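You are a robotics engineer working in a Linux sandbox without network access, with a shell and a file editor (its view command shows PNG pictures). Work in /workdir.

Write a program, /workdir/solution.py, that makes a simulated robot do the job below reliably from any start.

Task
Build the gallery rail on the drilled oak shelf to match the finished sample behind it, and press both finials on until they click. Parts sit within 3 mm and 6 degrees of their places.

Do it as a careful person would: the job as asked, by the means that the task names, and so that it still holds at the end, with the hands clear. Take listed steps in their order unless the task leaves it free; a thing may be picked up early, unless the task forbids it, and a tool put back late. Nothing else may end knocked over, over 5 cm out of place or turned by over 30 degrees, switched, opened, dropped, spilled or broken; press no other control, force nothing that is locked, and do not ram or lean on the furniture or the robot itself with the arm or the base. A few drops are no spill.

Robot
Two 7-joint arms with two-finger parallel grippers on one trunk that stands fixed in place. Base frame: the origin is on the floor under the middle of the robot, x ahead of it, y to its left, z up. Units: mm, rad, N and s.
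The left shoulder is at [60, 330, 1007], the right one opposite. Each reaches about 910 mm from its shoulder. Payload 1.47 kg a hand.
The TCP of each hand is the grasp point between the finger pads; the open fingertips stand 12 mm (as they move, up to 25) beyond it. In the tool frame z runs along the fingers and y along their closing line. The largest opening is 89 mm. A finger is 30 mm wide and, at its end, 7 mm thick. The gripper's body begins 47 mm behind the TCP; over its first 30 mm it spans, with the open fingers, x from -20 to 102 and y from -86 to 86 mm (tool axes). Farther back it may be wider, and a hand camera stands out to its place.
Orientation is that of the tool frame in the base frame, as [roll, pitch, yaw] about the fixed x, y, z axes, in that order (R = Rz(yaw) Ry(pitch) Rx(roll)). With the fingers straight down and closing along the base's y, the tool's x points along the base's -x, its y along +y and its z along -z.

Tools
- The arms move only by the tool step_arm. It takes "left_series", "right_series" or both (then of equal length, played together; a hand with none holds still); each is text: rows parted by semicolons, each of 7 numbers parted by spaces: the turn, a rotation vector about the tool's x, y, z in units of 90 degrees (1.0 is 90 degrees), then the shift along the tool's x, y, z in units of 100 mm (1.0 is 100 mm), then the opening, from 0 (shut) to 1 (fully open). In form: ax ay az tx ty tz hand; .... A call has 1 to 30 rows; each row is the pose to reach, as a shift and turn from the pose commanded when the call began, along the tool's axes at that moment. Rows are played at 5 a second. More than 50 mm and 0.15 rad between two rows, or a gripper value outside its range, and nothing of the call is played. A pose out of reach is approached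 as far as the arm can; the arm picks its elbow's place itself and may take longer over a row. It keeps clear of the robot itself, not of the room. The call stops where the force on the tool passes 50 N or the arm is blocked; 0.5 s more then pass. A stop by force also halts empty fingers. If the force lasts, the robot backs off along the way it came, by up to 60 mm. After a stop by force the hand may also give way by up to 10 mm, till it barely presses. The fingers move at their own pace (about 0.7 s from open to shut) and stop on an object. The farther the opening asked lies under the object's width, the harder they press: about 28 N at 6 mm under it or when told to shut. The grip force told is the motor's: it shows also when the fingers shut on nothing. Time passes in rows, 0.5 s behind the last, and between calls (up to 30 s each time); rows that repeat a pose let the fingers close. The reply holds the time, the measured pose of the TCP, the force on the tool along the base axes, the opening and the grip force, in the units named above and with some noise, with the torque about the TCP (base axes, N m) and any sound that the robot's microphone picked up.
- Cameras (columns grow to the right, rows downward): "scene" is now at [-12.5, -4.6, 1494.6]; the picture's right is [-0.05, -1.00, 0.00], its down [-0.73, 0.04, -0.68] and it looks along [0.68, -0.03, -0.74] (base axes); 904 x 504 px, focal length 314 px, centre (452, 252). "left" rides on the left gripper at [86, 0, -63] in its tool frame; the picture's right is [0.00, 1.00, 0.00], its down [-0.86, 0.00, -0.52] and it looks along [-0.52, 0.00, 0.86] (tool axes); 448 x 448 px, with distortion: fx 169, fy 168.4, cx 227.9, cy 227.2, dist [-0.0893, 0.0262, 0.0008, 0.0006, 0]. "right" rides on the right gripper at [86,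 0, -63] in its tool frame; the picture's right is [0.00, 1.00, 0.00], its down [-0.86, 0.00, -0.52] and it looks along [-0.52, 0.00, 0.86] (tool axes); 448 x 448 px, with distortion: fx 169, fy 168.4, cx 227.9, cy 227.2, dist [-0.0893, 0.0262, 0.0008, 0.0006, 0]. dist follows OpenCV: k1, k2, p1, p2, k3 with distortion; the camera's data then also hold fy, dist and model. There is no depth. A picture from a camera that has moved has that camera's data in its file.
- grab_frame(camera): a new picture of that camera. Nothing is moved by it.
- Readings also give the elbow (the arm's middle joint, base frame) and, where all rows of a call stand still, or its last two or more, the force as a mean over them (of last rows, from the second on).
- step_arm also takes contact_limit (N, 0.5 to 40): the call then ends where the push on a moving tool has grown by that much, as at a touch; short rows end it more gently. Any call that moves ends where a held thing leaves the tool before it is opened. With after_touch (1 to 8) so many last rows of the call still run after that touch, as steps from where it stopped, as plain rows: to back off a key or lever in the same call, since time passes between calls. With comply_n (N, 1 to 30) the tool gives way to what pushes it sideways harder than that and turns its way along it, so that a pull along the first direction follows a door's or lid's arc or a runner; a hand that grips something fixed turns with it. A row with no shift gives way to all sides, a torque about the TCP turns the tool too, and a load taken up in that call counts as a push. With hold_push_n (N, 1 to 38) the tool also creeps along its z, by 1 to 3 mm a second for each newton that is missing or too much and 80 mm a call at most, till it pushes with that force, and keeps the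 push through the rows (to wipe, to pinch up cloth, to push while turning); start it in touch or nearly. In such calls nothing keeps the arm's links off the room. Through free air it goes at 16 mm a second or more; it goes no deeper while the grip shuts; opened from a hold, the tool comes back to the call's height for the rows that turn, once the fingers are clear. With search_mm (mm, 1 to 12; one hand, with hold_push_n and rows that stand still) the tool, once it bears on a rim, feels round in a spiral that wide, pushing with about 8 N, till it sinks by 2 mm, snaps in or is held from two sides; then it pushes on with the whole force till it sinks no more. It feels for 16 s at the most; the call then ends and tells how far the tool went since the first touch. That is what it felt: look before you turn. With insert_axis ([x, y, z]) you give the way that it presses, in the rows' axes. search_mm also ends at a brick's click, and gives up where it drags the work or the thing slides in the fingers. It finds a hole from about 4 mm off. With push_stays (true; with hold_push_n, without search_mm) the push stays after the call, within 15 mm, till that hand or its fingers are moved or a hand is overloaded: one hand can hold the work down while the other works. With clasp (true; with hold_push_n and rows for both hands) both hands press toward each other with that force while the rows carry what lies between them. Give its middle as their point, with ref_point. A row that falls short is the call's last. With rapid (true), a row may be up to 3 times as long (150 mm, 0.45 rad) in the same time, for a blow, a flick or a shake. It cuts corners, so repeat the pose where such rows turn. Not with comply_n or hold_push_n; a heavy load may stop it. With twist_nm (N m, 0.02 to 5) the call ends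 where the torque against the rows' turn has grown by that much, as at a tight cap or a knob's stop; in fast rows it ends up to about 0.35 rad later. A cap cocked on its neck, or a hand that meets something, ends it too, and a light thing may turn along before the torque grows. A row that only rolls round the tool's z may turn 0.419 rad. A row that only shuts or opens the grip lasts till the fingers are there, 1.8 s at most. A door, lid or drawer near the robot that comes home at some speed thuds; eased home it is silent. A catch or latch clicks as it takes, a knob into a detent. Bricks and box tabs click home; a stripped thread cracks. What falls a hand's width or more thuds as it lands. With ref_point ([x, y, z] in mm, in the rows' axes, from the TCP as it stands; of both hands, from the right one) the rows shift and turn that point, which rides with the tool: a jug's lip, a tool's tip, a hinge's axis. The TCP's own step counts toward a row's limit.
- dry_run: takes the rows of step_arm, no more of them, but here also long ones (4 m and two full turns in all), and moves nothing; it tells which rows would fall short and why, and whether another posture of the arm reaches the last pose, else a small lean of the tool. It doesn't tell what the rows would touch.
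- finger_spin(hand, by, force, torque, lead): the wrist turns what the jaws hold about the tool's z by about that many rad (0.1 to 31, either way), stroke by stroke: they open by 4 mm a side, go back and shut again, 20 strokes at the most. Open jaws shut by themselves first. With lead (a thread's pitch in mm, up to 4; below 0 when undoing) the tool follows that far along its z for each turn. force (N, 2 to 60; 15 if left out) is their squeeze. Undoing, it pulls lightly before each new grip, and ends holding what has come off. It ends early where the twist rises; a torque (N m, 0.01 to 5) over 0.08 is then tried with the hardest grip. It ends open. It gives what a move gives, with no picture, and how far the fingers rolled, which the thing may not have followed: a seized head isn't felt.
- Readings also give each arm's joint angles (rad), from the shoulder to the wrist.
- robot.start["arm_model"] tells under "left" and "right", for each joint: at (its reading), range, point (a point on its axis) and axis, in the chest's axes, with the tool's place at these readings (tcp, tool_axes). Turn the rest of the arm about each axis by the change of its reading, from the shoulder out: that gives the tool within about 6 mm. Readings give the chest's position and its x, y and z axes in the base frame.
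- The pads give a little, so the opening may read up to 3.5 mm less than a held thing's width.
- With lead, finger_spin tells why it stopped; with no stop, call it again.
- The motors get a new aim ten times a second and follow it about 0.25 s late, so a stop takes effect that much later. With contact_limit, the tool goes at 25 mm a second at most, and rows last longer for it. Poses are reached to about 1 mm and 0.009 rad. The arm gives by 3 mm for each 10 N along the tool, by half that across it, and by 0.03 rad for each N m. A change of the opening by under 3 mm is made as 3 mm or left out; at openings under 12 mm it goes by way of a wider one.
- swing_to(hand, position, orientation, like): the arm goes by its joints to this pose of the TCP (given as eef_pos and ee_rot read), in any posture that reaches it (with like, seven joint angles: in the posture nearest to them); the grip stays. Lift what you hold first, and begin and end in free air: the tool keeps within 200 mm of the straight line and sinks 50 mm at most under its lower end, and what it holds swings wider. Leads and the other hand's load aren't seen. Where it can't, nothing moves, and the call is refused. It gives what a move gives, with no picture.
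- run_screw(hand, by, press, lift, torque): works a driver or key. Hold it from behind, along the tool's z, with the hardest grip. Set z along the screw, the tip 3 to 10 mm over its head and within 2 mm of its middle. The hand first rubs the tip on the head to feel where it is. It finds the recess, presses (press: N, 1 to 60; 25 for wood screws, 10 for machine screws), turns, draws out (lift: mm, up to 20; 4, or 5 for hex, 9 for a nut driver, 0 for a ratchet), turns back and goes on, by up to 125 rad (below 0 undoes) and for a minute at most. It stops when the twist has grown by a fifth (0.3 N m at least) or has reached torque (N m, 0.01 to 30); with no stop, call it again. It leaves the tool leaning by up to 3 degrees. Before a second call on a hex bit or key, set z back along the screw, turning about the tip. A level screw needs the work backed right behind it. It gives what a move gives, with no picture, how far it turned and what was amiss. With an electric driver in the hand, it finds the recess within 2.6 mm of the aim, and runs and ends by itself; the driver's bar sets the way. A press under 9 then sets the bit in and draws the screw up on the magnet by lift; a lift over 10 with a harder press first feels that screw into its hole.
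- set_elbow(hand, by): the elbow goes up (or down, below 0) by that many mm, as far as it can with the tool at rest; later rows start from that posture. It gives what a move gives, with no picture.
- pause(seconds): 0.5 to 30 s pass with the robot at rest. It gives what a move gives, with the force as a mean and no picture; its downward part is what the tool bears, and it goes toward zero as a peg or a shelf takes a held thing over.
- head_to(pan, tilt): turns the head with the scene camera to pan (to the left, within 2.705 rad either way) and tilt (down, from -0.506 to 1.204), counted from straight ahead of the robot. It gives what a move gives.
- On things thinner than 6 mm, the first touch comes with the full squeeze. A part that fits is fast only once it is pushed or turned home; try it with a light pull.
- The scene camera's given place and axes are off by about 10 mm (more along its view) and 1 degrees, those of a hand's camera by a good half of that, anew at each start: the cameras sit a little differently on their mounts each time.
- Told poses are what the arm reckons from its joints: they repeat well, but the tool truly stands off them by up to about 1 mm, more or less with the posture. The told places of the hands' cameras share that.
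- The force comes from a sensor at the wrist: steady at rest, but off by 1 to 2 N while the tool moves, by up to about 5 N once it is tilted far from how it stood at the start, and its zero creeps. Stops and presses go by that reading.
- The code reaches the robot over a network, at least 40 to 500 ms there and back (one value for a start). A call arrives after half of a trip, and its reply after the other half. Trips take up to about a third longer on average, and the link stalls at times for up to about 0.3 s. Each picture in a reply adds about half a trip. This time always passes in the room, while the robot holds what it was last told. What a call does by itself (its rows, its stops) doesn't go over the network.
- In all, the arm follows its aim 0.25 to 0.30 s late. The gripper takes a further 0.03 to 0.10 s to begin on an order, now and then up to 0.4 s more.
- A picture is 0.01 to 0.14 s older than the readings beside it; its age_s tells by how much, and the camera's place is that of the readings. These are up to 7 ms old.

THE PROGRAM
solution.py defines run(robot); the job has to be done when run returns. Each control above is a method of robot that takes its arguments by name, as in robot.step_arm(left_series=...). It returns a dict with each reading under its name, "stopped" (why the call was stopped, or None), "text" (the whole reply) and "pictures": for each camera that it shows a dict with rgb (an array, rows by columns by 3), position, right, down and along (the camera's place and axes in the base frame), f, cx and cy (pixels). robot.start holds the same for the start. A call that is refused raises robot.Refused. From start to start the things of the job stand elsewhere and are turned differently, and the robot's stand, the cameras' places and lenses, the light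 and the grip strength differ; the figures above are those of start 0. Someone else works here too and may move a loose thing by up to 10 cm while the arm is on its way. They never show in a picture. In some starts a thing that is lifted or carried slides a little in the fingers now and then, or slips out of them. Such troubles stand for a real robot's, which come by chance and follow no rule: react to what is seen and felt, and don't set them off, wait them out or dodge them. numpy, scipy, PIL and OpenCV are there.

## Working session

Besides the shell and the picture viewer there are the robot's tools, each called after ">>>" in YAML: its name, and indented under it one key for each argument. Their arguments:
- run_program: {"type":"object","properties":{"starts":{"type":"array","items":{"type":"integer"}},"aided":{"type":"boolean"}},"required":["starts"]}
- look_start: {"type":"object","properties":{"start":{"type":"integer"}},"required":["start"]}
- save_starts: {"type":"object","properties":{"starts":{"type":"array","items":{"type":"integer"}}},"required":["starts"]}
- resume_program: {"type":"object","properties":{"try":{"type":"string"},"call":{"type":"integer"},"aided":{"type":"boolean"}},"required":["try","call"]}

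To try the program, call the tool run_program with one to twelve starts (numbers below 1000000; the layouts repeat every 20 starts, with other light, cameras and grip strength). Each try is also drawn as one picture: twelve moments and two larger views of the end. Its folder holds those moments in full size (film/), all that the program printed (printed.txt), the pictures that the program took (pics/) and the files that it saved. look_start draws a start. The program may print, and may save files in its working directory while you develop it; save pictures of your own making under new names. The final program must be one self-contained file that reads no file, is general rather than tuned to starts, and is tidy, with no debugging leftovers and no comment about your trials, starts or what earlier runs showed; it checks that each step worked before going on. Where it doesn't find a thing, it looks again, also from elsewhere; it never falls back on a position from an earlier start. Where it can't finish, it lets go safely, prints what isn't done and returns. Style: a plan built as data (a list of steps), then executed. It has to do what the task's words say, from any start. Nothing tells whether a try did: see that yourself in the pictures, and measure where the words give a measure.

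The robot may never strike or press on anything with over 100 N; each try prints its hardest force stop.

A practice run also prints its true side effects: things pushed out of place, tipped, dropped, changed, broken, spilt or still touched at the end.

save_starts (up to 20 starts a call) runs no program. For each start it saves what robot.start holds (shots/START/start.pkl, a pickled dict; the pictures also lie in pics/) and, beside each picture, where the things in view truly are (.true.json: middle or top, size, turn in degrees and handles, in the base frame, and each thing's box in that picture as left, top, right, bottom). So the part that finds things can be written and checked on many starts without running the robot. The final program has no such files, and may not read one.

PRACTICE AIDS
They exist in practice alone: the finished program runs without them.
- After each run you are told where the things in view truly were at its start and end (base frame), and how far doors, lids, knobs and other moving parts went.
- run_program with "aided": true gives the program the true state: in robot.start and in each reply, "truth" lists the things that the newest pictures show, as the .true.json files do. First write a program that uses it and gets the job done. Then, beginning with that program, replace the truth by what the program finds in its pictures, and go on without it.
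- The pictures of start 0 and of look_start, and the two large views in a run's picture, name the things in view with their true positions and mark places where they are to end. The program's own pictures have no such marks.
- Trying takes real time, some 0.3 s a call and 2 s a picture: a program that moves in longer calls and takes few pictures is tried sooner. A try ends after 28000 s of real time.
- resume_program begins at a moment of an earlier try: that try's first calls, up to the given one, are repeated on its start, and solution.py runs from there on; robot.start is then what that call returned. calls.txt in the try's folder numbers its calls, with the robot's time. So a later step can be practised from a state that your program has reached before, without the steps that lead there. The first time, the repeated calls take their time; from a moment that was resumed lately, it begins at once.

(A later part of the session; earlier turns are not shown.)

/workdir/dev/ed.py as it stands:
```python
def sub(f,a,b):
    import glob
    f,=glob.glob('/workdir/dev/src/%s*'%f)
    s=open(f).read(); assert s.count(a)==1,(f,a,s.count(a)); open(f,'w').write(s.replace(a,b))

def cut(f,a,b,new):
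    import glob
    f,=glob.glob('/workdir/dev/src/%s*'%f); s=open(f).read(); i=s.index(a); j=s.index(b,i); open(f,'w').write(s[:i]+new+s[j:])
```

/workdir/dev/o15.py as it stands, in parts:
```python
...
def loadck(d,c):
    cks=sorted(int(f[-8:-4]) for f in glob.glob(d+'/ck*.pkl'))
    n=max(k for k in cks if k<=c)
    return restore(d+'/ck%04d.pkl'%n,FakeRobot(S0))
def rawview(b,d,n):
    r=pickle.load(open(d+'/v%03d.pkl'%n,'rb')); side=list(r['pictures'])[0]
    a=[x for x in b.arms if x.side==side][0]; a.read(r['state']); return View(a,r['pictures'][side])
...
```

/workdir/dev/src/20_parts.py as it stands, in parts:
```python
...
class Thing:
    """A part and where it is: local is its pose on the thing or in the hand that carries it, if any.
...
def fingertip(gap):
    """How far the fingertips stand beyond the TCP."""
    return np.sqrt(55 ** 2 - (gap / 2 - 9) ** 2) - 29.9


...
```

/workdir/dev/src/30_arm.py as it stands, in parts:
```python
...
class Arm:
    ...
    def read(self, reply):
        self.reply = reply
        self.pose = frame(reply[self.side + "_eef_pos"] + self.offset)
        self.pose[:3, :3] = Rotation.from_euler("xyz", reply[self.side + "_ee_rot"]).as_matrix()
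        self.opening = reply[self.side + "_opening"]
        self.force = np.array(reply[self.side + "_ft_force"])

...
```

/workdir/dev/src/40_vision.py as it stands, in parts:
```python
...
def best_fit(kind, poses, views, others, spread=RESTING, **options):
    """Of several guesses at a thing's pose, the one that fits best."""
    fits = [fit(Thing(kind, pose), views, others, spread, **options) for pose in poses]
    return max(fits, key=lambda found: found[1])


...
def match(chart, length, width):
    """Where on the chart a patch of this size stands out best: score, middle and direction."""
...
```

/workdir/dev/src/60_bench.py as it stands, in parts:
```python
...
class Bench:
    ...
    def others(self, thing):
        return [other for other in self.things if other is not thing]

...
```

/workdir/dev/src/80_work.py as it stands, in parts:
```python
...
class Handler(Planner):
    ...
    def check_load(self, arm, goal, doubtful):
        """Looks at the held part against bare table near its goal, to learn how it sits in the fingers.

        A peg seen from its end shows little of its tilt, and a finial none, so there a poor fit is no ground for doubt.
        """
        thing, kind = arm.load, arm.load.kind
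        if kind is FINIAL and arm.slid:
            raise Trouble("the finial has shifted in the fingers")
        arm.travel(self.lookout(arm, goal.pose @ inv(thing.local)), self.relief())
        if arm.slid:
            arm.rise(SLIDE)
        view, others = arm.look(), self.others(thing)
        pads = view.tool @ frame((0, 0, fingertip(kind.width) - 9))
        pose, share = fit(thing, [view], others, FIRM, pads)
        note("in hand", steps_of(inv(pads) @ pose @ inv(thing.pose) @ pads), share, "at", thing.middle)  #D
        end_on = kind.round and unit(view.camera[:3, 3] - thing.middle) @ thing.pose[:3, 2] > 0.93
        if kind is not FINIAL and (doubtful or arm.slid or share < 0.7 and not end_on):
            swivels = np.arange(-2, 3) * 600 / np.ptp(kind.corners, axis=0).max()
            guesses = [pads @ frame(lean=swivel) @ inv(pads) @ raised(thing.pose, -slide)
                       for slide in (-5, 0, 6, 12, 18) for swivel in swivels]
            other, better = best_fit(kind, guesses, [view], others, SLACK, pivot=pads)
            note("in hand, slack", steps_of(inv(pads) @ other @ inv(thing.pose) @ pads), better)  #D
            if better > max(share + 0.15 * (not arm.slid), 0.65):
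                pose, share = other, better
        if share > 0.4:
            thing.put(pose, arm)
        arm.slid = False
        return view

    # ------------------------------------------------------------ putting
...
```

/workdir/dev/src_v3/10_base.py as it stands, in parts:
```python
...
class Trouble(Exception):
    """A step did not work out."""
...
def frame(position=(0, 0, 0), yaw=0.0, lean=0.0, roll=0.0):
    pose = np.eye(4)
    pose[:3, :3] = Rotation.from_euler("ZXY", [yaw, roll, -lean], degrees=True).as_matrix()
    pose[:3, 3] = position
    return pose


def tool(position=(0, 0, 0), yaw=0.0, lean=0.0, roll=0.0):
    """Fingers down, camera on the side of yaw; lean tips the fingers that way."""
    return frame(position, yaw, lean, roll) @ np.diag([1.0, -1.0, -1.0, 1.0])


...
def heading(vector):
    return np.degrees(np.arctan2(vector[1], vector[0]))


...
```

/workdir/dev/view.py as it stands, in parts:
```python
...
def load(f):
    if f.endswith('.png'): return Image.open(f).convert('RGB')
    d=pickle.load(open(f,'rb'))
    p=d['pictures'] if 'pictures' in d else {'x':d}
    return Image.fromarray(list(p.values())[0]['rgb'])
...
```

```bash
cd /workdir; cat dev/src/40_vision* dev/src/45_search*; cat dev/shim.py dev/o15.py
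```

```text
# ---------------------------------------------------------------- seeing

class View:
    """A picture from a hand's camera, balanced so that the table is grey and wood is red minus blue."""

    def __init__(self, arm, picture):
        self.arm, self.tool, self.lens = arm, arm.pose, picture
        self.hand = hand_boxes(arm.opening)[:9]
        rgb = cv2.GaussianBlur(np.float32(picture["rgb"]), (0, 0), 0.7)
        pixels = rgb[::4, ::4].reshape(-1, 3)
        bright = pixels.max(axis=1)
        grey = pixels[(np.ptp(pixels, axis=1) < 0.25 * bright) & (bright > 30) & (bright < 200)]
        self.rgb = rgb * np.float32(80 / np.median(grey[:, 1]) / np.median(grey / grey[:, 1:2], axis=0))
        self.wood = self.rgb[..., 0] - self.rgb[..., 2]

    @property
    def camera(self):
        return self.tool @ self.arm.mount

    def project(self, points):
        """Pixels of points that are given in the camera's frame."""
        x, y = np.moveaxis(np.clip(points[..., :2] / np.maximum(points[..., 2:], 1e-3), -2.5, 2.5), -1, 0)
        k1, k2, p1, p2, k3 = self.lens["dist"]
        r2 = x * x + y * y
        radial = 1 + r2 * (k1 + r2 * (k2 + r2 * k3))
        column = self.lens["f"] * (x * radial + 2 * p1 * x * y + p2 * (r2 + 2 * x * x)) + self.lens["cx"]
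        row = self.lens["fy"] * (y * radial + 2 * p2 * x * y + p1 * (r2 + 2 * y * y)) + self.lens["cy"]
        return np.stack([column, row], axis=-1)

    def pixels(self, points):
        return self.project(place(inv(self.camera), points))

    def shows(self, points, margin=2.0):
        """Which points lie in the picture and clear of the hand."""
        pixels = self.pixels(points)
        inside = ((pixels > 4) & (pixels < np.array(self.wood.shape[::-1]) - 5)).all(axis=-1)
        return inside & ~crosses(self.arm.mount[:3, 3], place(inv(self.tool), points), self.hand, margin)


def sample(image, pixels):
    return cv2.remap(image, np.float32(pixels), None, cv2.INTER_CUBIC, borderMode=cv2.BORDER_REPLICATE)


Marks = namedtuple("Marks", "view points pixels normals offsets clear")


def find_edges(view, thing, pose, others, span):
    """Looks across the expected outline, span pixels to either side, for where the wood ends."""
    eye = view.camera[:3, 3]
    local, tangents, in_hole = thing.kind.outline(place(inv(pose), eye[None])[0], pose[2, :3])
    points = place(pose, local)
    keep = view.shows(points)
    for other in others:
        back = inv(other.pose)
        keep &= ~crosses(place(back, eye[None])[0], place(back, points), other.kind.boxes, 2.0,
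                         np.where(in_hole, 1.0 if other.kind.round else 0.97, np.inf))
    if keep.sum() < 4:
        return None
    pixels = view.pixels(points[keep])
    normals = unit(view.pixels(place(pose, (local + 0.3 * tangents)[keep])) - pixels) @ [[0, 1], [-1, 0]]
    steps = np.arange(-span - 2, span + 2.1, 0.5)
    profiles = sample(view.wood, pixels[:, None] + steps[:, None] * normals[:, None])
    drops, steps = profiles[:, :-4] - profiles[:, 4:], steps[2:-2]
    best = 2 + np.argmax((drops * (1 - 0.4 * (steps / span) ** 2))[:, 2:-2], axis=1)
    around = best[:, None] + np.arange(-2, 3)
    peak = np.take_along_axis(drops, around, axis=1)
    slope, curve = peak @ [-2, -1, 0, 1, 2] / 10, peak @ [-2, 1, 2, 1, -2] / 7
    shift = slope / np.maximum(curve, 1e-3)
    clear = (peak[:, 2] > 7) & (abs(shift) < 1.2)
    return Marks(view, local[keep], pixels, normals, steps[best] + 0.5 * np.clip(shift, -1, 1), clear)


def fit(thing, views, others, spread, pivot=None, spans=(8, 4, 2, 2), mount_spread=None):
    """The pose at which a thing's outline meets the edges in the views, and the share of the outline that does.

    spread tells how far it may shift and turn about the pivot; with mount_spread the camera's seat is fitted too.
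    """
    pivot = frame(thing.middle) if pivot is None else pivot
    arm, start, seat = views[0].arm, inv(pivot) @ thing.pose, views[0].arm.mount
    guess, share = np.zeros(7 if mount_spread is None else 13), 0.0

    def apply(values):
        if mount_spread is not None:
            arm.mount = seat @ nudge(values[7:] * mount_spread)
        return pivot @ nudge(values[1:7] * spread) @ start

    def misses(values):
        pose, swell = apply(values), 0.3 * values[0]
        return np.concatenate([
            (dot(m.view.pixels(place(pose, m.points)) - m.pixels, m.normals)[:, 0] + swell - m.offsets)
            for m in marks])

    for span in spans:
        marks = [find_edges(view, thing, apply(guess), others, span) for view in views]
        marks = [m for m in marks if m]
        if not marks:
            break
        clear, tolerance = np.concatenate([m.clear for m in marks]), span / 4

        def residuals(values):
            error = misses(values)[clear] / tolerance
            return np.r_[np.sign(error) * np.sqrt(np.log1p(error ** 2)), values]

        guess = least_squares(residuals, guess, diff_step=None, max_nfev=15, xtol=1e-4, ftol=1e-4).x
        share = np.sum(clear * np.exp(-misses(guess) ** 2 / 2)) / max(len(clear), 25)
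    return apply(guess), share


RESTING = np.array([10, 10, 0.05, 0.01, 0.01, 10])
LOOSE = np.array([10, 10, 1.0, 0.1, 0.1, 20])
ASLANT = np.array([10, 10, 1.0, 0.3, 0.3, 10])
UNMOVED = np.array([1.2, 1.2, 1.0, 0.3, 0.3, 0.15])
AREA, CELL = np.array([[496, -640], [900, 640]]), 2.0
CHART_SHAPE = tuple(np.int32((AREA[1] - AREA[0]) / CELL))


def best_fit(kind, poses, views, others, spread=RESTING, **options):
    """Of several guesses at a thing's pose, the one that fits best."""
    fits = [fit(Thing(kind, pose), views, others, spread, **options) for pose in poses]
    return max(fits, key=lambda found: found[1])


def plan_view(views, height):
    """The work area from straight above, as colours; each spot comes from the views that look down on it most."""
    x, y = np.meshgrid(*(np.arange(low, high, CELL) for low, high in AREA.T), indexing="ij")
    points = np.stack([x, y, np.full_like(x, height)], axis=-1).reshape(-1, 3)
    total, weights = 0.0, 1e-12
    for view in views:
        steep = -unit(points - view.camera[:3, 3])[:, 2:]
        weight = (view.shows(points, 4.0)[:, None] * steep ** 24).reshape(*x.shape, 1)
        total = total + weight * sample(view.rgb, view.pixels(points).reshape(*x.shape, 2))
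        weights = weights + weight
    return np.float32(total / weights)


def woodiness(rgb):
    return np.clip(((rgb[..., 0] - rgb[..., 2]) / (rgb[..., 0] + rgb[..., 2] + 10) - 0.06) / 0.08, 0, 1)


def redness(rgb):
    """About 0 for oak and for grey, 0.03 and more for the dark wood."""
    return rgb @ np.float32([1, -2, 1]) / (rgb.sum(axis=-1) + 40)


def to_cells(points):
    return (points[..., :2] - AREA[0]) / CELL


def look_up(chart, points):
    cells = np.clip(to_cells(points) + 0.5, 0, np.subtract(CHART_SHAPE, 1)).astype(int)
    return chart[cells[..., 0], cells[..., 1]]


def paint(chart, cells, value, margin):
    """Fills the hull of some cells, and a margin of cells round it."""
    hull = cv2.convexHull(np.int32(np.round(np.clip(cells[:, ::-1], -5000, 5000))))
    cv2.fillConvexPoly(chart, hull, value)
    cv2.polylines(chart, [hull], True, value, int(2 * margin) + 1)


def blank(chart, thing, margin):
    """Wipes a thing off a chart of the work area."""
    paint(chart, to_cells(thing.corners), 0, margin / CELL)


def match(chart, length, width):
    """Where on the chart a patch of this size stands out best: score, middle and direction."""
    size = int((np.hypot(length, width) / 2 + 14) / CELL)
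    x, y = np.meshgrid(*[np.arange(-size, size + 1) * CELL] * 2, indexing="ij")
    found = []
    for yaw in np.arange(0, 180, 3 if length > 100 else 15):
        turned = (x + 1j * y) * np.exp(-1j * np.radians(yaw))
        outside = np.maximum(abs(turned.real) - length / 2, abs(turned.imag) - width / 2)
        inner, ring = (outside < -2) & (outside > -30), (outside > 3) & (outside < 11)
        scores = cv2.filter2D(chart, -1, np.float32(inner / inner.sum() - ring / ring.sum()),
                              borderType=cv2.BORDER_CONSTANT)
        cell = np.unravel_index(np.argmax(scores), scores.shape)
        found.append((scores[cell], AREA[0] + CELL * np.array(cell), yaw))
    return max(found, key=lambda entry: entry[0])


# ---------------------------------------------------------------- searching for a part that may lie anywhere

UNSEEN = 0.3


def relief_of(things, table):
    """A chart of the heights of some things."""
    chart = np.full(CHART_SHAPE, table, np.float32)
    solids = [place(thing.pose, corners(box)) for thing in things for box in thing.kind.boxes]
    for solid in sorted(solids, key=lambda solid: solid[:, 2].max()):
        paint(chart, to_cells(solid), float(solid[:, 2].max()), 0)
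    return chart


def poses_of(spots):
    """The poses of spots given as x, y, z, yaw and slope."""
    poses = np.tile(np.eye(4), (len(spots), 1, 1))
    poses[:, :3, :3] = Rotation.from_euler("ZY", spots[:, 3:] * [1, -1], degrees=True).as_matrix()
    poses[:, :3, 3] = spots[:, :3]
    return poses


class Sight:
    """A view as a camera looking straight down would have it, with the tops of the known things that it shows.

    The edges and holes of known things of like colour could pass for a missing part, so they count as hidden.
    """
    SIZE, FOCUS = 480, 200.0

    def __init__(self, view, dark, things):
        self.eye = view.camera[:3, 3]
        slopes = (np.moveaxis(np.indices((self.SIZE, self.SIZE)), 0, -1) - self.SIZE / 2) / self.FOCUS
        points = self.eye + 300 * np.dstack([slopes, -np.ones(slopes.shape[:2])])
        rgb = sample(view.rgb, view.pixels(points))
        if dark:
            self.tone = np.maximum(cv2.GaussianBlur(redness(rgb), (0, 0), 1.3), -0.01) / 0.025
        else:
            self.tone = np.log(np.maximum(rgb[..., 0] - rgb[..., 2], 18) + 10) / 0.13
        self.tops = np.zeros_like(self.tone)
        for thing in sorted(things, key=lambda thing: thing.corners[:, 2].max()):
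            top, shape = thing.corners[:, 2].max(), self.spread(thing.corners)
            if dark and not thing.kind.dark:
                paint(self.tops, shape, top - 8, 0)
                continue
            paint(self.tops, shape, top if thing.pegged else np.inf, 2)
            if thing.kind not in PARTS:
                face = thing.kind.corners[1::2] - (3, 3, 0) * np.sign(thing.kind.corners[1::2])
                paint(self.tops, self.spread(place(thing.pose, face)), top, 0)
                for hole in place(thing.pose, thing.kind.holes):
                    paint(self.tops, self.spread(hole[None]), np.inf, 4)
        shown = view.shows(points[::4, ::4].reshape(-1, 3), 4.0).reshape(self.SIZE // 4, -1)
        self.tops[~ndimage.binary_erosion(shown).repeat(4, axis=0).repeat(4, axis=1)] = np.inf

    def spread(self, points):
        return (points[..., :2] - self.eye[:2]) * (self.FOCUS / (self.eye[2] - points[..., 2:])) + self.SIZE / 2

    def read(self, points):
        """The tone at points, and whether no known thing is in their way."""
        cell = tuple(np.moveaxis(np.clip(self.spread(points) + 0.5, 0, self.SIZE - 1).astype(int), -1, 0))
        return self.tone[cell], self.tops[cell] < points[..., 2] - 2


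class Search:
    """Tries out where a part of some kind may lie, on the table or on the known things."""

    def __init__(self, kind, views, things, table):
        self.kind, self.sights = kind, [Sight(view, kind.dark, things) for view in views]
        low = [thing for thing in things if thing.corners[:, 2].max() < table + 45]
        self.reliefs = [relief_of(low, table)] + [relief_of(things, table)] * (not kind.round)
        self.length = np.ptp(place(kind.beds[-1], kind.corners)[:, 0])

    def keel(self, bed):
        """Points along the part's underside."""
        solid = place(bed, self.kind.skin)
        stations = np.arange(solid[:, 0].min() + 2, solid[:, 0].max(), 5)
        return np.array([(x, 0, solid[abs(solid[:, 0] - x) < 5.1, 2].min()) for x in stations])

    def rest(self, spots, keel, relief):
        """The spots with the height and slope at which the part comes to rest there."""
        need = look_up(relief, place(poses_of(spots * [1, 1, 0, 1, 0]), keel)) - keel[:, 2]
        slopes = np.array([0, -2, 2, -4, 4, -7, 7, -10, 10, -14, 14, -19, 19, -25, 25, -32, 32])
        heights = np.stack([(need - np.tan(np.radians(slope)) * keel[:, 0]).max(axis=1) for slope in slopes], axis=1)
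        best = np.argmin(heights + 0.05 * abs(slopes), axis=1)
        return np.c_[spots[:, :2], heights[np.arange(len(spots)), best], spots[:, 3], slopes[best]]

    def evidence(self, poses, bed, count=200):
        """How well the views show the part's outline at each of a stack of places for its bed; 1 is best."""
        points, tangents, in_hole = self.kind.outline(place(inv(bed), 2000 * UP[None])[0], bed[2, :3])
        every = len(points) // count + 1
        points, in_hole = place(bed, points[::every]), in_hole[::every]
        outward = unit(np.cross(tangents[::every] @ bed[:3, :3].T, UP))
        pairs = np.float32(np.vstack([points - 3 * outward, points + 2 * outward]))
        lines = np.array([sight.eye - poses[:, :3, 3] for sight in self.sights])
        weights = (lines[..., 2] / dot(lines, lines)[..., 0]) ** 4
        weights /= weights.max(axis=0)
        total, seen = np.full((2, len(poses), len(points)), 0.05) * [[[UNSEEN]], [[1]]]
        for sight, weight in zip(self.sights, weights):
            near = weight > 0.15
            tone, clear = sight.read(place(np.float32(poses[near]), pairs))
            clear = clear.reshape(-1, 2, len(points)).all(axis=1) * weight[near, None]
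            total[near] += clear * np.clip(tone[:, :len(points)] - tone[:, len(points):], -0.5, 1)
            seen[near] += clear
        each = total / seen
        flanks = [each[:, ~in_hole & (side * outward[:, 1] > 0.5)].mean(axis=1) for side in (-1, 1)]
        return (np.minimum(*flanks) + each.mean(axis=1)) / 2

    def sweep(self, cells, bed):
        """The best spots among all directions at some cells, and their scores."""
        keel, found = self.keel(bed), []
        turn = 360 if self.kind is POST else 180
        for yaw in np.arange(0, turn, min(600 / self.length, 30)):
            along = cells @ [np.cos(np.radians(yaw)), np.sin(np.radians(yaw))]
            some = cells if self.kind.round else cells[along % (self.length / 8) < 4.5]
            spots = np.c_[some, np.zeros((len(some), 3)) + (0, yaw, 0)]
            for relief in self.reliefs:
                spots = self.rest(spots, keel, relief)
                found.append(np.c_[spots, self.evidence(poses_of(spots), bed, 36)])
        found = np.vstack(found)
        return found[np.argsort(-found[:, 5])[:3000], :5]

    def hone(self, spot, bed, shift=4.0):
        """The best spot near a given one, and its score. A long part may also lean on something unknown."""
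        keel, chance = self.keel(bed), np.random.default_rng(0)
        spread = np.array([1, 1, 1, 150 / self.length, 150 / self.length])
        slide = np.array([np.cos(np.radians(spot[3])), np.sin(np.radians(spot[3])), 0, 0, 0]) * self.length / 60
        spots, every = spot[None], 1 if self.kind is FINIAL else 2
        for size in shift * 0.7 ** np.arange(7):
            steps = chance.normal(size=(400, 5)) * spread + chance.normal(size=(400, 1)) * slide
            spots = np.vstack([spots, spots[np.arange(400) % len(spots)] + size * steps])
            spots[:, 4] = np.clip(spots[:, 4], -38, 38)
            resting = self.rest(spots, keel, self.reliefs[0])
            spots[::every] = resting[::every]
            under = place(poses_of(spots), keel)
            spots[:, 2] += np.maximum(0, (look_up(self.reliefs[0], under) - under[..., 2]).max(axis=1))
            scores = self.evidence(poses_of(spots), bed, 100) - 0.05 * np.tanh((spots[:, 2] - resting[:, 2]) / 4)
            spots = spots[np.argsort(-scores)[:15]].repeat(2, axis=0)
        return scores.max(), spots[0]

    def leads(self, cells, count):
        """The likeliest spots, best first."""
        spots, found = self.sweep(cells, self.kind.beds[0]), []
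        while len(spots) and len(found) < 3 * count:
            found.append(max((self.hone(spots[0], bed) for bed in self.kind.beds[:2]), key=lambda lead: lead[0]))
            spots = spots[norm(spots[:, :2] - spots[0, :2], axis=1) > self.length / 4]
        found.sort(key=lambda lead: -lead[0])
        return [(score, spot) for i, (score, spot) in enumerate(found)
                if all(norm(spot[:2] - other[:2]) > 12 for _, other in found[:i])][:count]




# ======================= dev shim =======================
import pickle as _pk, time as _time
np.set_printoptions(precision=2, suppress=True, linewidth=170)
class _Log:
    def __init__(s, robot):
        s._r = robot; s.start = robot.start; s.Refused = robot.Refused; s.n = 0; s.last = robot.start; s.calls = 0; s.truth = robot.start.get('truth'); s.moves=[]
    def __getattr__(s, name):
        f = getattr(s._r, name)
        def g(**kw):
            if name == 'step_arm' and s.__dict__.get('drop_in') is not None and 'contact_limit' not in kw:
                key = [k for k in kw if k.endswith('series')][0]; rows = kw[key].split('; ')
                if float(rows[-1].split()[-1]) > 0.01: s.drop_in = None
                elif len(rows) > s.drop_in:
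                    n, s.drop_in = s.drop_in, None; gap = (s.last[key[:-6] + 'opening'] + 5) / 88.7
                    rows = rows[:n] + [rows[n].rsplit(' ', 1)[0] + ' %.3f' % gap] * 2 + rows[n:n + 3]
                    rows += [rows[-1]] * 2
                    kw = {key: '; '.join(rows[:30])}; note('   DEV DROP after row', n)
                else: s.drop_in -= len(rows)
            d = f(**kw); s.calls += 1
            if d.get('truth') is not None: s.truth = d['truth']
            if name == 'grab_frame':
                st = {k: v for k, v in s.last.items() if k not in ('pictures', 'truth', 'arm_model')}
                _pk.dump({'pictures': d['pictures'], 'state': st, 'truth': d.get('truth'), 'calls': s.calls}, open('v%03d.pkl' % s.n, 'wb')); s.n += 1
            elif 'left_eef_pos' in d:
                s.last = d
                s.moves.append((s.calls, name, kw, {k: v for k, v in d.items() if k not in ('pictures', 'arm_model')}))
                extra = {k: v for k, v in d.items() if not k.startswith(('left', 'right', 'chest', 'head', 'time', 'text', 'pictures', 'truth', 'stop'))}
                if extra: note('   extra', extra)
                if d['stopped'] and 'as much as was asked' not in d['stopped']: note('   STOP', d['stopped'][:90])
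            return d
        return g
    def dump(s): _pk.dump(s.moves, open('moves.pkl', 'wb'))
_LOG=[None]
_oi=_Log.__init__
def _ni(s,r): _oi(s,r); _LOG[0]=s
_Log.__init__=_ni
def note(*a):
    L=_LOG[0]
    a=[('%.2f'%x if isinstance(x,(float,np.floating)) else x) for x in a]
    if L is None: print(*a); return
    with open('log.txt','a') as f: print('[c%d v%d t%.0f]'%(L.calls,L.n,L.last['time']),*a,file=f)
def _kinds(): return {k.name:k for k in (SPINDLE,POST,FINIAL,SHORT_RAIL,LONG_RAIL,SHELF,RACK)}
def checkpoint(b):
    L=_LOG[0]
    if L is None: return
    objs=list(b.arms)+list(b.things)
    class P(_pk.Pickler):
        def persistent_id(s,o):
            if isinstance(o,(Turned,Plank)): return ('kind',o.name)
            if isinstance(o,_Log): return ('robot',0)
            if isinstance(o,type) and o.__name__ in ('Arm','Thing','Builder','View','Step'): return ('class',o.__name__)
            if o in (Builder.bring, Builder.press, Builder.bed_in) if callable(o) and not isinstance(o,type) else False: return ('action',o.__name__)
            return None
        def reducer_override(s,o):
            if isinstance(o,(Arm,Thing,Builder,View,Step)):
                d=dict(o.__dict__)
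                if 'reply' in d: d['reply']={k:v for k,v in d['reply'].items() if k not in ('pictures','truth')}
                import copyreg
                return (copyreg._reconstructor,(type(o),object,None),d)
            return NotImplemented
    with open('ck%04d.pkl'%(L.calls+getattr(L,'base',0) if 'base' in L.__dict__ else L.calls),'wb') as f: P(f).dump(b)
def restore(path,robot):
    class U(_pk.Unpickler):
        def persistent_load(s,p):
            return _kinds()[p[1]] if p[0]=='kind' else robot if p[0]=='robot' else getattr(Builder,p[1]) if p[0]=='action' else globals()[p[1]]
    b=U(open(path,'rb')).load()
    if isinstance(robot,_Log):
        robot.calls=int(path[-8:-4]); robot.last=max((a.reply for a in b.arms),key=lambda r:r['time'])
    return b
def bare_arm(robot,side):
    S0=_pk.load(open('/workdir/shots/0/start.pkl','rb')); real=robot.start
    robot.start=S0; a=Arm(robot,side); robot.start=real
    a.read(robot.pause(seconds=0.5)); a.aim=a.pose; a.gap=0
    return a
def true_near(arm):
    T=arm.robot.grab_frame(camera=arm.side)['truth']; T=T['things'] if isinstance(T,dict) else T
    t=min([t for t in T if 'shelf' not in t['name']],key=lambda t:np.linalg.norm(np.array(t['centre'])-arm.pose[:3,3]))
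    return '%s %s tilt %s rel %s shelf %s'%(t['name'],t['centre'],t['tilt'],np.array(t['centre'])-arm.pose[:3,3],T[0]['centre'])

def truth_of(robot):
    T=robot.truth; return T['things'] if isinstance(T,dict) else T

def report(text,leg):
    note("=====",text,"%.2f"%leg.cost,leg.arm.side,leg.thing.middle,tool_angles(leg.thing.pose@leg.grip.local),"grip",leg.grip.local[:3,3],leg.grip.gap,"->",leg.goal.middle,tool_angles(leg.goal.pose@leg.grip.local))
exec(open('/workdir/dev/off.py').read())
import re,os
def loadck(d,c):
    cks=sorted(int(f[-8:-4]) for f in glob.glob(d+'/ck*.pkl'))
    n=max(k for k in cks if k<=c)
    return restore(d+'/ck%04d.pkl'%n,FakeRobot(S0))
def rawview(b,d,n):
    r=pickle.load(open(d+'/v%03d.pkl'%n,'rb')); side=list(r['pictures'])[0]
    a=[x for x in b.arms if x.side==side][0]; a.read(r['state']); return View(a,r['pictures'][side])
def fit_local(thing,views,others,spread,pivot,reach):
    global find_edges
    fe=find_edges
    def fe2(view,th,pose,o,span):
        m=fe(view,th,pose,o,span)
        if m is None: return m
        k=norm(place(pose,m.points)-pivot[:3,3],axis=1)<reach
        return Marks(m.view,*[x[k] for x in m[1:]])
    find_edges=fe2
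    try: return fit(thing,views,others,spread,pivot)
    finally: find_edges=fe
if __name__=='__main__':
  for d in sys.argv[1:]:
    L=open(d+'/log.txt').read().split('\n'); goal=None
    for i,l in enumerate(L):
        m=re.match(r'\[c(\d+) v(\d+) t\d+\] (.*)',l)
        if not m: continue
        c,v,t=int(m[1]),int(m[2]),m[3]
        if t.startswith('====='): goal=np.array(t.split('-> [')[1].split(']')[0].split(),float); head=t; seen=False
        if t.startswith('in hand'): seen=True
        if t.startswith('refresh shelf') and seen:
            seen=False
            b=loadck(d,c); V=rawview(b,d,v-1); V0=rawview(b,d,v-2); sh=b.shelf
            piv=frame((*goal[:2],sh.pose[2,3]+(0 if 'stand' in head else 60))); loc=place(inv(sh.pose),piv[None,:3,3])
            puts=[]
            for l2 in L[i:]:
                if '=====' in l2: break
                if '] put' in l2: puts.append(l2)
            O=b.others(sh)
            base,_=fit(sh,[V],O,RESTING); p0=place(base,loc)[0]
            out=[]
            for name,(p,s) in dict(six=fit(sh,[V],O,np.array([10,10,1,.3,.3,10]),piv),near=fit_local(sh,[V],O,RESTING,piv,130),look6=fit(sh,[V0],O,np.array([10,10,1,.3,.3,10]),piv),looknear=fit_local(sh,[V0],O,RESTING,piv,130)).items():
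                out.append('%s %s %.2f'%(name,(place(p,loc)[0]-p0),s))
            to=np.array(puts[-1].split(' to [')[1].split(']')[0].split(),float)[:3] if puts else np.zeros(3)
            print(c,head[6:22],V.arm.side[0],'%3.0f'%tool_angles(V.tool)[1],len(puts),'to',to,' | '.join(out))
```

```bash
cd /workdir; cat dev/off.py; cat dev/make.sh; cat dev/t_fault.py; cat > dev/o23.py <<'E'
exec(open('/workdir/dev/o15.py').read().split("if __name__")[0])
import time
n=0
for d in sorted(glob.glob('/workdir/runs/02[3]_*')):
    head=None
    for l in open(d+'/log.txt'):
        m=re.match(r'\[c(\d+) v(\d+) t\d+\] (.*)',l)
        if not m: continue
        c,v,t=int(m[1]),int(m[2]),m[3]
        if t.startswith('====='): head=t if 'lay' in t and 'rail' in t else None
        if t.startswith('in hand [') and head:
            kind=LONG_RAIL if 'long' in head else SHORT_RAIL
            b=loadck(d,c); V=rawview(b,d,v-1); V.arm.offset
            mid=np.array(t.split('at [')[1].split(']')[0].split(),float)
            old=np.array(head.split('[')[1].split(']')[0].split(),float)
            me=min([x for x in b.things if x.kind is kind],key=lambda x:norm(x.middle-old)); O=b.others(me)
            T=pickle.load(open(d+'/v%03d.pkl'%(v-1),'rb'))['truth']; 
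            yaw=heading(b.shelf.pose[:,0])+(90 if kind is LONG_RAIL else 0)
            pose,s=best_fit(kind,[frame(mid-(0,0,7),yaw+k) for k in (0,180)],[V],O,np.array([3,3,2,1,1,2.]))
            pads=V.tool@frame((0,0,fingertip(20)-9)); out=[]
            for sh in (12,-25,45,-72,90):
                th=Thing(kind,pose@frame((sh,0,0)))
                p1,s1=fit(th,[V],O,FIRM,pads); t0=time.time()
                p2,s2=best_fit(kind,[th.pose@frame((x,0,0)) for x in range(-96,97,8)],[V],O,SLACK,pivot=pads)
                out.append('%d: %.2f->%.2f e%.1f'%(sh,s1,s2,norm((p2-pose)[:3,3])))
            print(d[-8:],kind.name[:4],'%.2f'%s,t.split(']')[1][:5],' | '.join(out),'%.1fs'%(time.time()-t0)); head=None
E
cd dev; python o23.py
```

```text
import sys,glob,pickle,time
sys.path.insert(0,'/workdir/dev')
src=''.join(open(f).read() for f in sorted(glob.glob('/workdir/dev/src/*.py')))
exec(compile(src+open('/workdir/dev/shim.py').read(),'core','exec'))
from PIL import Image, ImageDraw
np.set_printoptions(precision=2,suppress=True,linewidth=170)
class FakeRobot:
    def __init__(s,start): s.start=start
S0=pickle.load(open('/workdir/shots/0/start.pkl','rb'))
class Run:
    def __init__(s,d):
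        s.d=d; s.arms={}; s.raw={}
        for f in sorted(glob.glob(d+'/v*.pkl')):
            r=pickle.load(open(f,'rb')); n=int(f[-7:-4]); s.raw[n]=r
            side=list(r['pictures'])[0]
            if side!='scene' and side not in s.arms:
                st=dict(r['state']); st['pictures']=r['pictures']; st['arm_model']=S0['arm_model']
                s.arms[side]=Arm(FakeRobot(st),side)
    def side(s,n): return list(s.raw[n]['pictures'])[0]
    def view(s,n):
        r=s.raw[n]; a=s.arms[s.side(n)]; a.read(r['state']); return View(a,r['pictures'][a.side])
    def truth(s,n=0):
        T=s.raw[n]['truth']; return T['things'] if isinstance(T,dict) else T
def draw(view,things,others=(),scale=2,crop=None,span=2):
    im=Image.fromarray(np.clip(view.rgb*1.4,0,255).astype(np.uint8))
    l,t=0,0
    if crop is not None:
        l,t=int(crop[0]),int(crop[1]); im=im.crop(tuple(int(c) for c in crop))
    im=im.resize((im.width*scale,im.height*scale),Image.BICUBIC); D=ImageDraw.Draw(im)
    for th in things:
        m=find_edges(view,th,th.pose,[o for o in others if o is not th],span)
        if m is None: continue
        for p,n,o,c in zip(m.pixels,m.normals,m.offsets,m.clear):
            q=(p-[l,t]+0.5)*scale; D.ellipse([q[0]-.8,q[1]-.8,q[0]+.8,q[1]+.8],fill=(0,255,255) if c else (255,0,0))
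            if c and scale>3:
                q=(p+n*o-[l,t]+0.5)*scale; D.point([q[0],q[1]],fill=(255,255,0))
    return im
def sheet(ims,cols,out='/workdir/dev/v.png'):
    w=max(i.width for i in ims); h=max(i.height for i in ims)
    W=Image.new('RGB',(w*min(cols,len(ims)),h*((len(ims)+cols-1)//cols)))
    for i,im in enumerate(ims): W.paste(im,((i%cols)*w,(i//cols)*h))
    W.save(out)
def calib(r,ns):
    t=r.truth()[0]; V=[r.view(n) for n in ns]
    sh=Thing(SHELF,frame((*t['centre'][:2],761),t['yaw']+90))
    sh.local,share=fit(sh,V,[],np.array([10,10,10,.2,.2,5]),spans=(14,8,4,2,2),mount_spread=np.array([8,8,15,1,1,1]))
    return sh
def around(v,p,w):
    c=v.pixels(np.array([p]))[0]; return (c[0]-w,c[1]-w,c[0]+w,c[1]+w)
#!/bin/bash
cd /workdir
if [ "$1" = final ]; then cat dev/src/*.py | grep -v '#D$' > solution.py; else cat dev/src/*.py dev/shim.py $1 > solution.py; fi
python -c "import ast;ast.parse(open('solution.py').read())" && wc -l solution.py

# dev: lets go of some parts on purpose, to practise the recovery
_take=Arm.take; _COUNT={}; _PLAN={}
def _t(s,thing):
    _take(s,thing)
    n=_COUNT[thing.kind.name]=_COUNT.get(thing.kind.name,0)+1
    if (thing.kind.name,n) in _PLAN: s.robot.drop_in=_PLAN[thing.kind.name,n]
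Arm.take=_t
_run=run
def run(robot):
    rng=np.random.default_rng(int(abs(robot.start['left_eef_pos'][0]*10+robot.start['pictures']['left']['f']*1000)))
    pool=[('spindle',int(rng.integers(1,9))),('post',int(rng.integers(1,3))),('short rail',int(rng.integers(1,3))),('long rail',1),('finial',int(rng.integers(1,3)))]
    for i in rng.permutation(5)[:NDROP]: _PLAN[pool[i]]=int(rng.integers(1,28 if i<2 else 20))
    print(_PLAN); _run(robot)
NDROP=3
MISHAPS=9
_start41 shor 0.92  0.93 12: 0.28->0.93 e0.1 | -25: 0.28->0.92 e0.1 | 45: 0.18->0.92 e0.1 | -72: 0.32->0.92 e0.1 | 90: 0.18->0.92 e0.1 0.6s
_start41 shor 0.97  0.97 12: 0.34->0.97 e0.0 | -25: 0.25->0.95 e0.0 | 45: 0.34->0.96 e0.0 | -72: 0.15->0.95 e0.0 | 90: 0.21->0.96 e0.0 0.5s
_start41 shor 0.93  0.93 12: 0.28->0.93 e0.1 | -25: 0.20->0.95 e0.1 | 45: 0.24->0.95 e0.1 | -72: 0.02->0.93 e0.0 | 90: 0.20->0.93 e0.0 0.5s
_start41 long 0.82  0.81 12: 0.62->0.86 e72.0 | -25: 0.56->0.86 e72.0 | 45: 0.48->0.86 e143.7 | -72: 0.81->0.82 e0.1 | 90: 0.51->0.88 e144.0 0.9s
_start42 shor 0.99  0.99 12: 0.26->0.99 e0.0 | -25: 0.29->0.99 e0.0 | 45: 0.19->0.99 e0.0 | -72: 0.32->0.99 e0.0 | 90: 0.18->0.99 e0.0 0.7s
_start42 shor 0.99  0.99 12: 0.30->0.99 e0.0 | -25: 0.30->0.99 e0.0 | 45: 0.24->0.99 e0.0 | -72: 0.12->0.99 e0.0 | 90: 0.20->0.99 e0.0 0.5s
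_start42 long 0.94  0.93 12: 0.49->0.94 e72.0 | -25: 0.55->0.94 e72.0 | 45: 0.56->0.94 e143.6 | -72: 0.94->0.94 e72.0 | 90: 0.42->0.94 e143.8 0.7s
_start43 shor 0.92  0.92 12: 0.30->0.92 e0.1 | -25: 0.18->0.92 e0.0 | 45: 0.19->0.92 e0.0 | -72: 0.13->0.93 e0.0 | 90: 0.23->0.92 e0.1 0.6s
_start43 shor 0.99  0.99 12: 0.33->0.99 e0.0 | -25: 0.17->0.99 e0.0 | 45: 0.25->0.99 e0.0 | -72: 0.12->0.99 e0.0 | 90: 0.38->0.99 e0.0 0.5s
_start43 long 0.95  0.94 12: 0.60->0.94 e0.0 | -25: 0.46->0.94 e0.1 | 45: 0.47->0.94 e0.2 | -72: 0.71->0.95 e0.1 | 90: 0.47->0.95 e0.0 0.7s
_start47 shor 0.95  0.95 12: 0.28->0.95 e0.0 | -25: 0.22->0.95 e0.0 | 45: 0.18->0.95 e0.0 | -72: 0.14->0.95 e0.0 | 90: 0.16->0.95 e0.0 0.6s
_start47 shor 0.98  0.98 12: 0.37->0.98 e0.0 | -25: 0.23->0.98 e0.0 | 45: 0.28->0.98 e0.0 | -72: 0.13->0.98 e0.0 | 90: 0.17->0.98 e0.0 0.6s
_start47 long 0.89  0.89 12: 0.63->0.90 e72.0 | -25: 0.52->0.90 e72.0 | 45: 0.51->0.90 e72.0 | -72: 0.87->0.90 e144.0 | 90: 0.52->0.90 e72.0 1.0s
_start50 shor 0.92  0.92 12: 0.30->0.92 e0.1 | -25: 0.20->0.92 e0.1 | 45: 0.29->0.92 e0.0 | -72: 0.04->0.92 e0.1 | 90: 0.23->0.92 e0.1 0.6s
_start50 shor 0.98  0.98 12: 0.29->0.98 e0.0 | -25: 0.23->0.98 e0.0 | 45: 0.17->0.99 e124.5 | -72: 0.24->0.98 e0.0 | 90: 0.08->0.99 e124.0 0.5s
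_start50 shor 0.91  0.91 12: 0.25->0.91 e0.0 | -25: 0.17->0.91 e0.1 | 45: 0.17->0.91 e0.0 | -72: 0.28->0.91 e0.0 | 90: 0.19->0.91 e0.0 0.6s
_start50 long 0.84  0.83 12: 0.65->0.88 e72.0 | -25: 0.56->0.88 e72.0 | 45: 0.56->0.89 e144.0 | -72: 0.83->0.86 e147.0 | 90: 0.64->0.88 e144.0 0.9s
_start50 long 0.76  0.78 12: 0.34->0.74 e71.9 | -25: 0.27->0.77 e72.0 | 45: 0.24->0.85 e144.0 | -72: 0.76->0.77 e0.0 | 90: 0.32->0.87 e144.0 0.9s
_start54 shor 0.99  0.99 12: 0.34->0.99 e0.0 | -25: 0.28->0.99 e0.1 | 45: 0.31->0.99 e0.1 | -72: 0.16->0.99 e0.1 | 90: 0.24->0.99 e0.1 0.6s
_start54 shor 0.93  0.94 12: 0.28->0.94 e0.0 | -25: 0.16->0.95 e0.1 | 45: 0.14->0.94 e0.0 | -72: 0.10->0.95 e0.0 | 90: 0.13->0.95 e0.0 0.7s
_start54 shor 0.81  0.81 12: 0.31->0.81 e0.9 | -25: 0.22->0.82 e0.5 | 45: 0.13->0.82 e0.2 | -72: 0.53->0.81 e0.5 | 90: 0.01->0.81 e0.7 0.6s
_start54 shor 0.99  0.99 12: 0.29->0.99 e0.0 | -25: 0.22->0.99 e0.0 | 45: 0.15->0.99 e0.0 | -72: 0.22->0.99 e0.0 | 90: 0.09->0.99 e0.0 0.6s
_start54 long 0.96  0.96 12: 0.62->0.96 e0.0 | -25: 0.56->0.96 e0.0 | 45: 0.52->0.96 e0.0 | -72: 0.89->0.96 e0.0 | 90: 0.50->0.96 e0.0 0.8s
_start55 shor 0.98  0.98 12: 0.29->0.98 e0.0 | -25: 0.23->0.98 e0.0 | 45: 0.24->0.98 e0.0 | -72: 0.06->0.98 e0.0 | 90: 0.18->0.98 e0.0 0.6s
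_start55 shor 0.98  0.98 12: 0.34->0.98 e0.0 | -25: 0.26->0.98 e0.0 | 45: 0.31->0.98 e0.0 | -72: 0.05->0.98 e0.0 | 90: 0.21->0.98 e0.0 0.6s
_start55 shor 0.96  0.96 12: 0.35->0.99 e57.9 | -25: 0.30->0.99 e57.9 | 45: 0.40->0.96 e0.1 | -72: 0.08->0.99 e58.0 | 90: 0.28->0.96 e0.1 0.7s
_start55 long 0.88  0.87 12: 0.61->0.91 e72.0 | -25: 0.51->0.91 e72.0 | 45: 0.45->0.91 e72.0 | -72: 0.80->0.88 e0.2 | 90: 0.46->0.91 e72.0 1.0s
```

```bash
cd /workdir; python - <<'E'
import glob,re
for f in sorted(glob.glob('runs/02*/log.txt')+glob.glob('runs/01[5-9]*/log.txt')):
    kind=None; L=open(f).read().split('\n')
    for i,l in enumerate(L):
        m=re.search(r'=====\s*(.*)',l)
        if m: kind=m.group(1)
        if 'in hand [' in l and kind and 'rail' in kind:
            s=float(re.search(r'\]\s+([\d.]+) at',l).group(1))
            if s<0.78: print(f[5:17],kind[:150]); print('   ',l[:130]); print('   ',L[i+1][:130])
E
```

```text
017_start1/l lay a short rail [  0. 180.  46.]
    [c413 v50 t583] in hand [-0.04 -0.16 -0.24  0.03  0.05 -0.04] 0.75 at [12. 12.  0.]
    [c413 v50 t583] in hand [-0.02 -0.15 -0.24  0.04  0.05 -0.06] 0.75 at [12. 12.  0.]
017_start1/l lay a short rail [  0. 180.  46.]
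    [c413 v50 t583] in hand [-0.02 -0.15 -0.24  0.04  0.05 -0.06] 0.75 at [12. 12.  0.]
    [c415 v51 t584] refresh shelf [-0.21  0.09  0.    0.    0.    0.01] 0.99
019_start10/ lay the long rail [-62.   0.  46.]
    [c430 v2 t691] in hand [-0.15  0.24 -0.07  0.25  0.06  0.54] 0.55 at [0. 0. 0.]
    [c430 v2 t691] in hand [-0.15  0.24 -0.07  0.26  0.07  0.54] 0.55 at [0. 0. 0.]
019_start10/ lay the long rail [-62.   0.  46.]
    [c430 v2 t691] in hand [-0.15  0.24 -0.07  0.26  0.07  0.54] 0.55 at [0. 0. 0.]
    [c432 v3 t693] refresh shelf [-0.37  1.8   0.    0.   -0.    0.04] 0.99
024_start70/ lay the long rail 2.40 left [706.46  60.37 825.04] [-96.67 -13.74  35.05] grip [ 3.91 -8.36 18.94] 36.00 -> [823.12  50.15 814.65] [-97.44 -15.08  35.
    [c604 v114 t1108] in hand [-0.64  0.4  -0.29  0.3  -0.06  0.14] 0.62 at [617.28  60.39 767.5 ]
    [c604 v114 t1108] in hand, slack [-0.65  0.42 -0.34  0.75 -0.15 -0.01] 0.63
027_start61/ lay the long rail 1.25 left [628.82  23.1  745.9 ] [-89.96  24.85   0.  ] grip [29.76  0.   31.08] 36.00 -> [682.21  90.11 812.71] [-90.12  25.07  -0.
    [c774 v80 t1508] in hand [-0.28 -0.58  0.57  0.01 -0.05 -0.02] 0.51 at [597.46  90.62 759.52]
    [c774 v80 t1508] in hand, slack [-0.5  -0.58  0.83 -0.    0.26 -0.02] 0.52
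```

```bash
cd /workdir; python - <<'E'
exec(open('dev/ed.py').read())
sub('80','''            thing.put(pose, arm)
        arm.slid = False''','''            thing.put(pose, arm)
        elif not kind.round:
            raise Trouble(f"the {kind.name} does not sit in the fingers as it should")
        arm.slid = False''')
E
dev/make.sh dev/t_turn.py
```

```text
1948 solution.py
```

>>> run_program:
  starts: [140,125]
  aided: true

```text
start 140: the program ran to its end; ended at 631 s after 288 calls; force stops 0; side effects: none; picture: runs/031_start140/film.png
truly, at the start (base frame, mm): drilled oak shelf middle [745.0, -10.0, 751.0], turned -90.0 degrees; turned spindle middle [676.0, 371.0, 781.0], turned -90.0 degrees; turned spindle middle [676.0, 335.0, 781.0], turned -90.0 degrees; turned spindle middle [676.0, 299.0, 781.0], turned -90.0 degrees; turned spindle middle [676.0, 263.0, 781.0], turned -90.0 degrees; turned spindle middle [724.0, 371.0, 781.0], turned -90.0 degrees; turned spindle middle [724.0, 335.0, 781.0], turned -90.0 degrees; turned spindle middle [724.0, 299.0, 781.0], turned -90.0 degrees; turned spindle middle [724.0, 263.0, 781.0], turned -90.0 degrees; dark corner post middle [676.0, 407.0, 788.0], turned -90.0 degrees; short top rail middle [755.0, -305.0, 747.0], turned -81.0 degrees; dark corner post middle [724.0, 407.0, 788.0], turned -90.0 degrees; short top rail middle [716.0, -395.0, 747.0], turned -108.0 degrees; long top rail middle [561.0, -3.0, 747.0], turned -90.0 degrees; dark finial middle [597.0, -241.0, 752.0], turned -67.0 degrees; dark finial middle [640.0, -312.0, 752.0], turned -112.0 degrees
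truly, at the end (base frame, mm): drilled oak shelf middle [745.0, -10.0, 751.0], turned -90.0 degrees; turned spindle middle [676.0, 263.0, 781.0], turned -90.0 degrees; short top rail middle [755.0, -305.0, 747.0], turned -81.0 degrees; short top rail middle [614.0, -98.0, 747.0], turned 0.0 degrees; long top rail middle [555.0, 2.0, 747.0], turned -90.0 degrees; dark finial middle [597.0, -241.0, 752.0], turned -67.0 degrees; dark finial middle [640.0, -312.0, 752.0], turned -112.0 degrees
toppled [615.99  24.9  749.36] [0. 1. 0.]
toppled [615.45 -99.98 746.36] [ 0.  0. -1.]
turned [615.46 -75.16 749.36] [0. 1. 0.]
turned [614.66 -98.67 746.36] [0. 0. 1.]
toppled [554.09   0.24 749.52] [ 0.  1. -0.]
toppled [557.22  -1.25 746.54] [ 0.  0. -1.]
turned [554.4  173.75 749.54] [-0.  1.  0.]
turned [555.35   2.11 746.48] [-0.  0.  1.]

start 125: the program ran to its end; ended at 644 s after 289 calls; force stops 0; side effects: none; picture: runs/031_start125/film.png
truly, at the start (base frame, mm): drilled oak shelf middle [745.0, -10.0, 751.0], turned -90.0 degrees; turned spindle middle [676.0, 371.0, 781.0], turned -90.0 degrees; turned spindle middle [676.0, 335.0, 781.0], turned -90.0 degrees; turned spindle middle [676.0, 299.0, 781.0], turned -90.0 degrees; turned spindle middle [676.0, 263.0, 781.0], turned -90.0 degrees; turned spindle middle [724.0, 371.0, 781.0], turned -90.0 degrees; turned spindle middle [724.0, 335.0, 781.0], turned -90.0 degrees; turned spindle middle [724.0, 299.0, 781.0], turned -90.0 degrees; turned spindle middle [724.0, 263.0, 781.0], turned -90.0 degrees; dark corner post middle [676.0, 407.0, 788.0], turned -90.0 degrees; short top rail middle [734.0, -303.0, 747.0], turned 95.0 degrees; dark corner post middle [724.0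, 407.0, 788.0], turned -90.0 degrees; short top rail middle [762.0, -400.0, 747.0], turned -96.0 degrees; long top rail middle [562.0, 50.0, 747.0], turned -103.0 degrees; dark finial middle [546.0, -184.0, 752.0], turned -93.0 degrees; dark finial middle [568.0, -327.0, 752.0], turned -93.0 degrees
truly, at the end (base frame, mm): drilled oak shelf middle [745.0, -10.0, 751.0], turned -90.0 degrees; turned spindle middle [676.0, 299.0, 781.0], turned -90.0 degrees; turned spindle middle [676.0, 263.0, 781.0], turned -90.0 degrees; turned spindle middle [724.0, 263.0, 781.0], turned -90.0 degrees; short top rail middle [734.0, -303.0, 747.0], turned 95.0 degrees; short top rail middle [617.0, -50.0, 747.0], turned 0.0 degrees; long top rail middle [556.0, 78.0, 747.0], turned -90.0 degrees; dark finial middle [546.0, -184.0, 752.0], turned -93.0 degrees; dark finial middle [568.0, -327.0, 752.0], turned -93.0 degrees
toppled [614.67 -51.17 749.88] [ 0.  1. -0.]
toppled [616.23 -50.26 746.9 ] [ 0.  0. -1.]
turned [615.04 -50.21 749.88] [0. 1. 0.]
turned [616.65 -51.52 746.88] [0. 0. 1.]
toppled [554.82  75.57 750.18] [ 0.  1. -0.]
toppled [555.27  73.01 747.08] [ 0. -0. -1.]
turned [554.98  76.25 750.09] [ 0.  1. -0.]
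turned [555.66  76.7  746.89] [0. 0. 1.]
```

```bash
cd /workdir; cp -r dev/src dev/src_v4; dev/make.sh final; awk 'length>120{print FILENAME": "FNR": "length": "$0}' solution.py; python - <<'E'
import ast,re,collections
s=open('solution.py').read(); t=ast.parse(s)
names=collections.Counter(re.findall(r'[A-Za-z_]\w*',s))
print([n for n,c in names.items() if c==1 and (re.search(r'def %s\b'%n,s) or re.search(r'^\s*(\w+, )*%s\b(, \w+)* ='%n,s,re.M) or re.search(r'self\.%s\b'%n,s))])
E
python -m pyflakes solution.py 2>&1 | head; python - <<'E'
import glob,re,numpy as np
H=[]
for f in sorted(glob.glob('/workdir/runs/02*/log.txt')):
    L=open(f).read().split('\n'); last=None
    for l in L+['x']:
        if '] press [' in l:
            last=l
        elif last and 'extra' not in l:
            pass
    prev=None; out=[]
    for l in L:
        if '] press [' in l:
            v=[np.array(x.split(),float) for x in re.findall(r'\[([-\d. e]+)\]',l)]; op=float(l.split()[-1])
            if prev is not None and v[1][2]>prev[1][2] and prev[4]<4: out.append(prev[2][2])
            prev=v+[op]
    if prev is not None and prev[4]<4: out.append(prev[2][2])
    print(f[14:26],np.round(out,1))
E
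```

```text
1804 solution.py
solution.py: 1191: 130:                        for shift in shifts for turn in range(0, 180 if kind is LONG_RAIL else 360, 45 if kind is FINIAL else 180)]
solution.py: 1226: 122:                 space = box_distance(place(np.float32(inv(tools[free])), np.float32(points)), hand_boxes(gap)).min(axis=1)
solution.py: 1242: 121:         """The easiest leg from each start to one of the ends, which are given as (spot, cost of going on from there)."""
solution.py: 1322: 122:             track = [Thing(thing.kind, frame(step * ahead[:3, 0]) @ thing.pose, rough=True) for step in range(0, 131, 10)]
solution.py: 1393: 124:             if not arm.follow([frame((25 if away is UP else HOVER) * away + 3 * UP) @ arm.aim], stride=5, contact_limit=10):
['run']
python3.13: No module named pyflakesTraceback (most recent call last):
  File "<stdin>", line 14, in <module>
IndexError: list index out of range
```

```bash
cd /workdir; python - <<'E'
import glob,re,numpy as np
for f in sorted(glob.glob('/workdir/runs/02[2-8]*/log.txt')):
    L=open(f).read().split('\n'); prev=None; out=[]
    for l in L:
        if '] press [' in l:
            v=[np.array(x.split(),float) for x in re.findall(r'\[([-\d. e]+)\]',l)]; op=float(l.split()[-1])
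            if prev is not None and v[1][2]>prev[1][2] and prev[4]<4: out.append(prev[2][2])
            prev=v+[op]
    if prev is not None and prev[4]<4: out.append(prev[2][2])
    print(f[14:26],np.round(out,1))
E
grep -n "RESTING" dev/src/*
```

```text
dev/src/40_vision.py:109:RESTING = np.array([10, 10, 0.05, 0.01, 0.01, 10])
dev/src/40_vision.py:117:def best_fit(kind, poses, views, others, spread=RESTING, **options):Traceback (most recent call last):
  File "<stdin>", line 7, in <module>
IndexError: list index out of range
```

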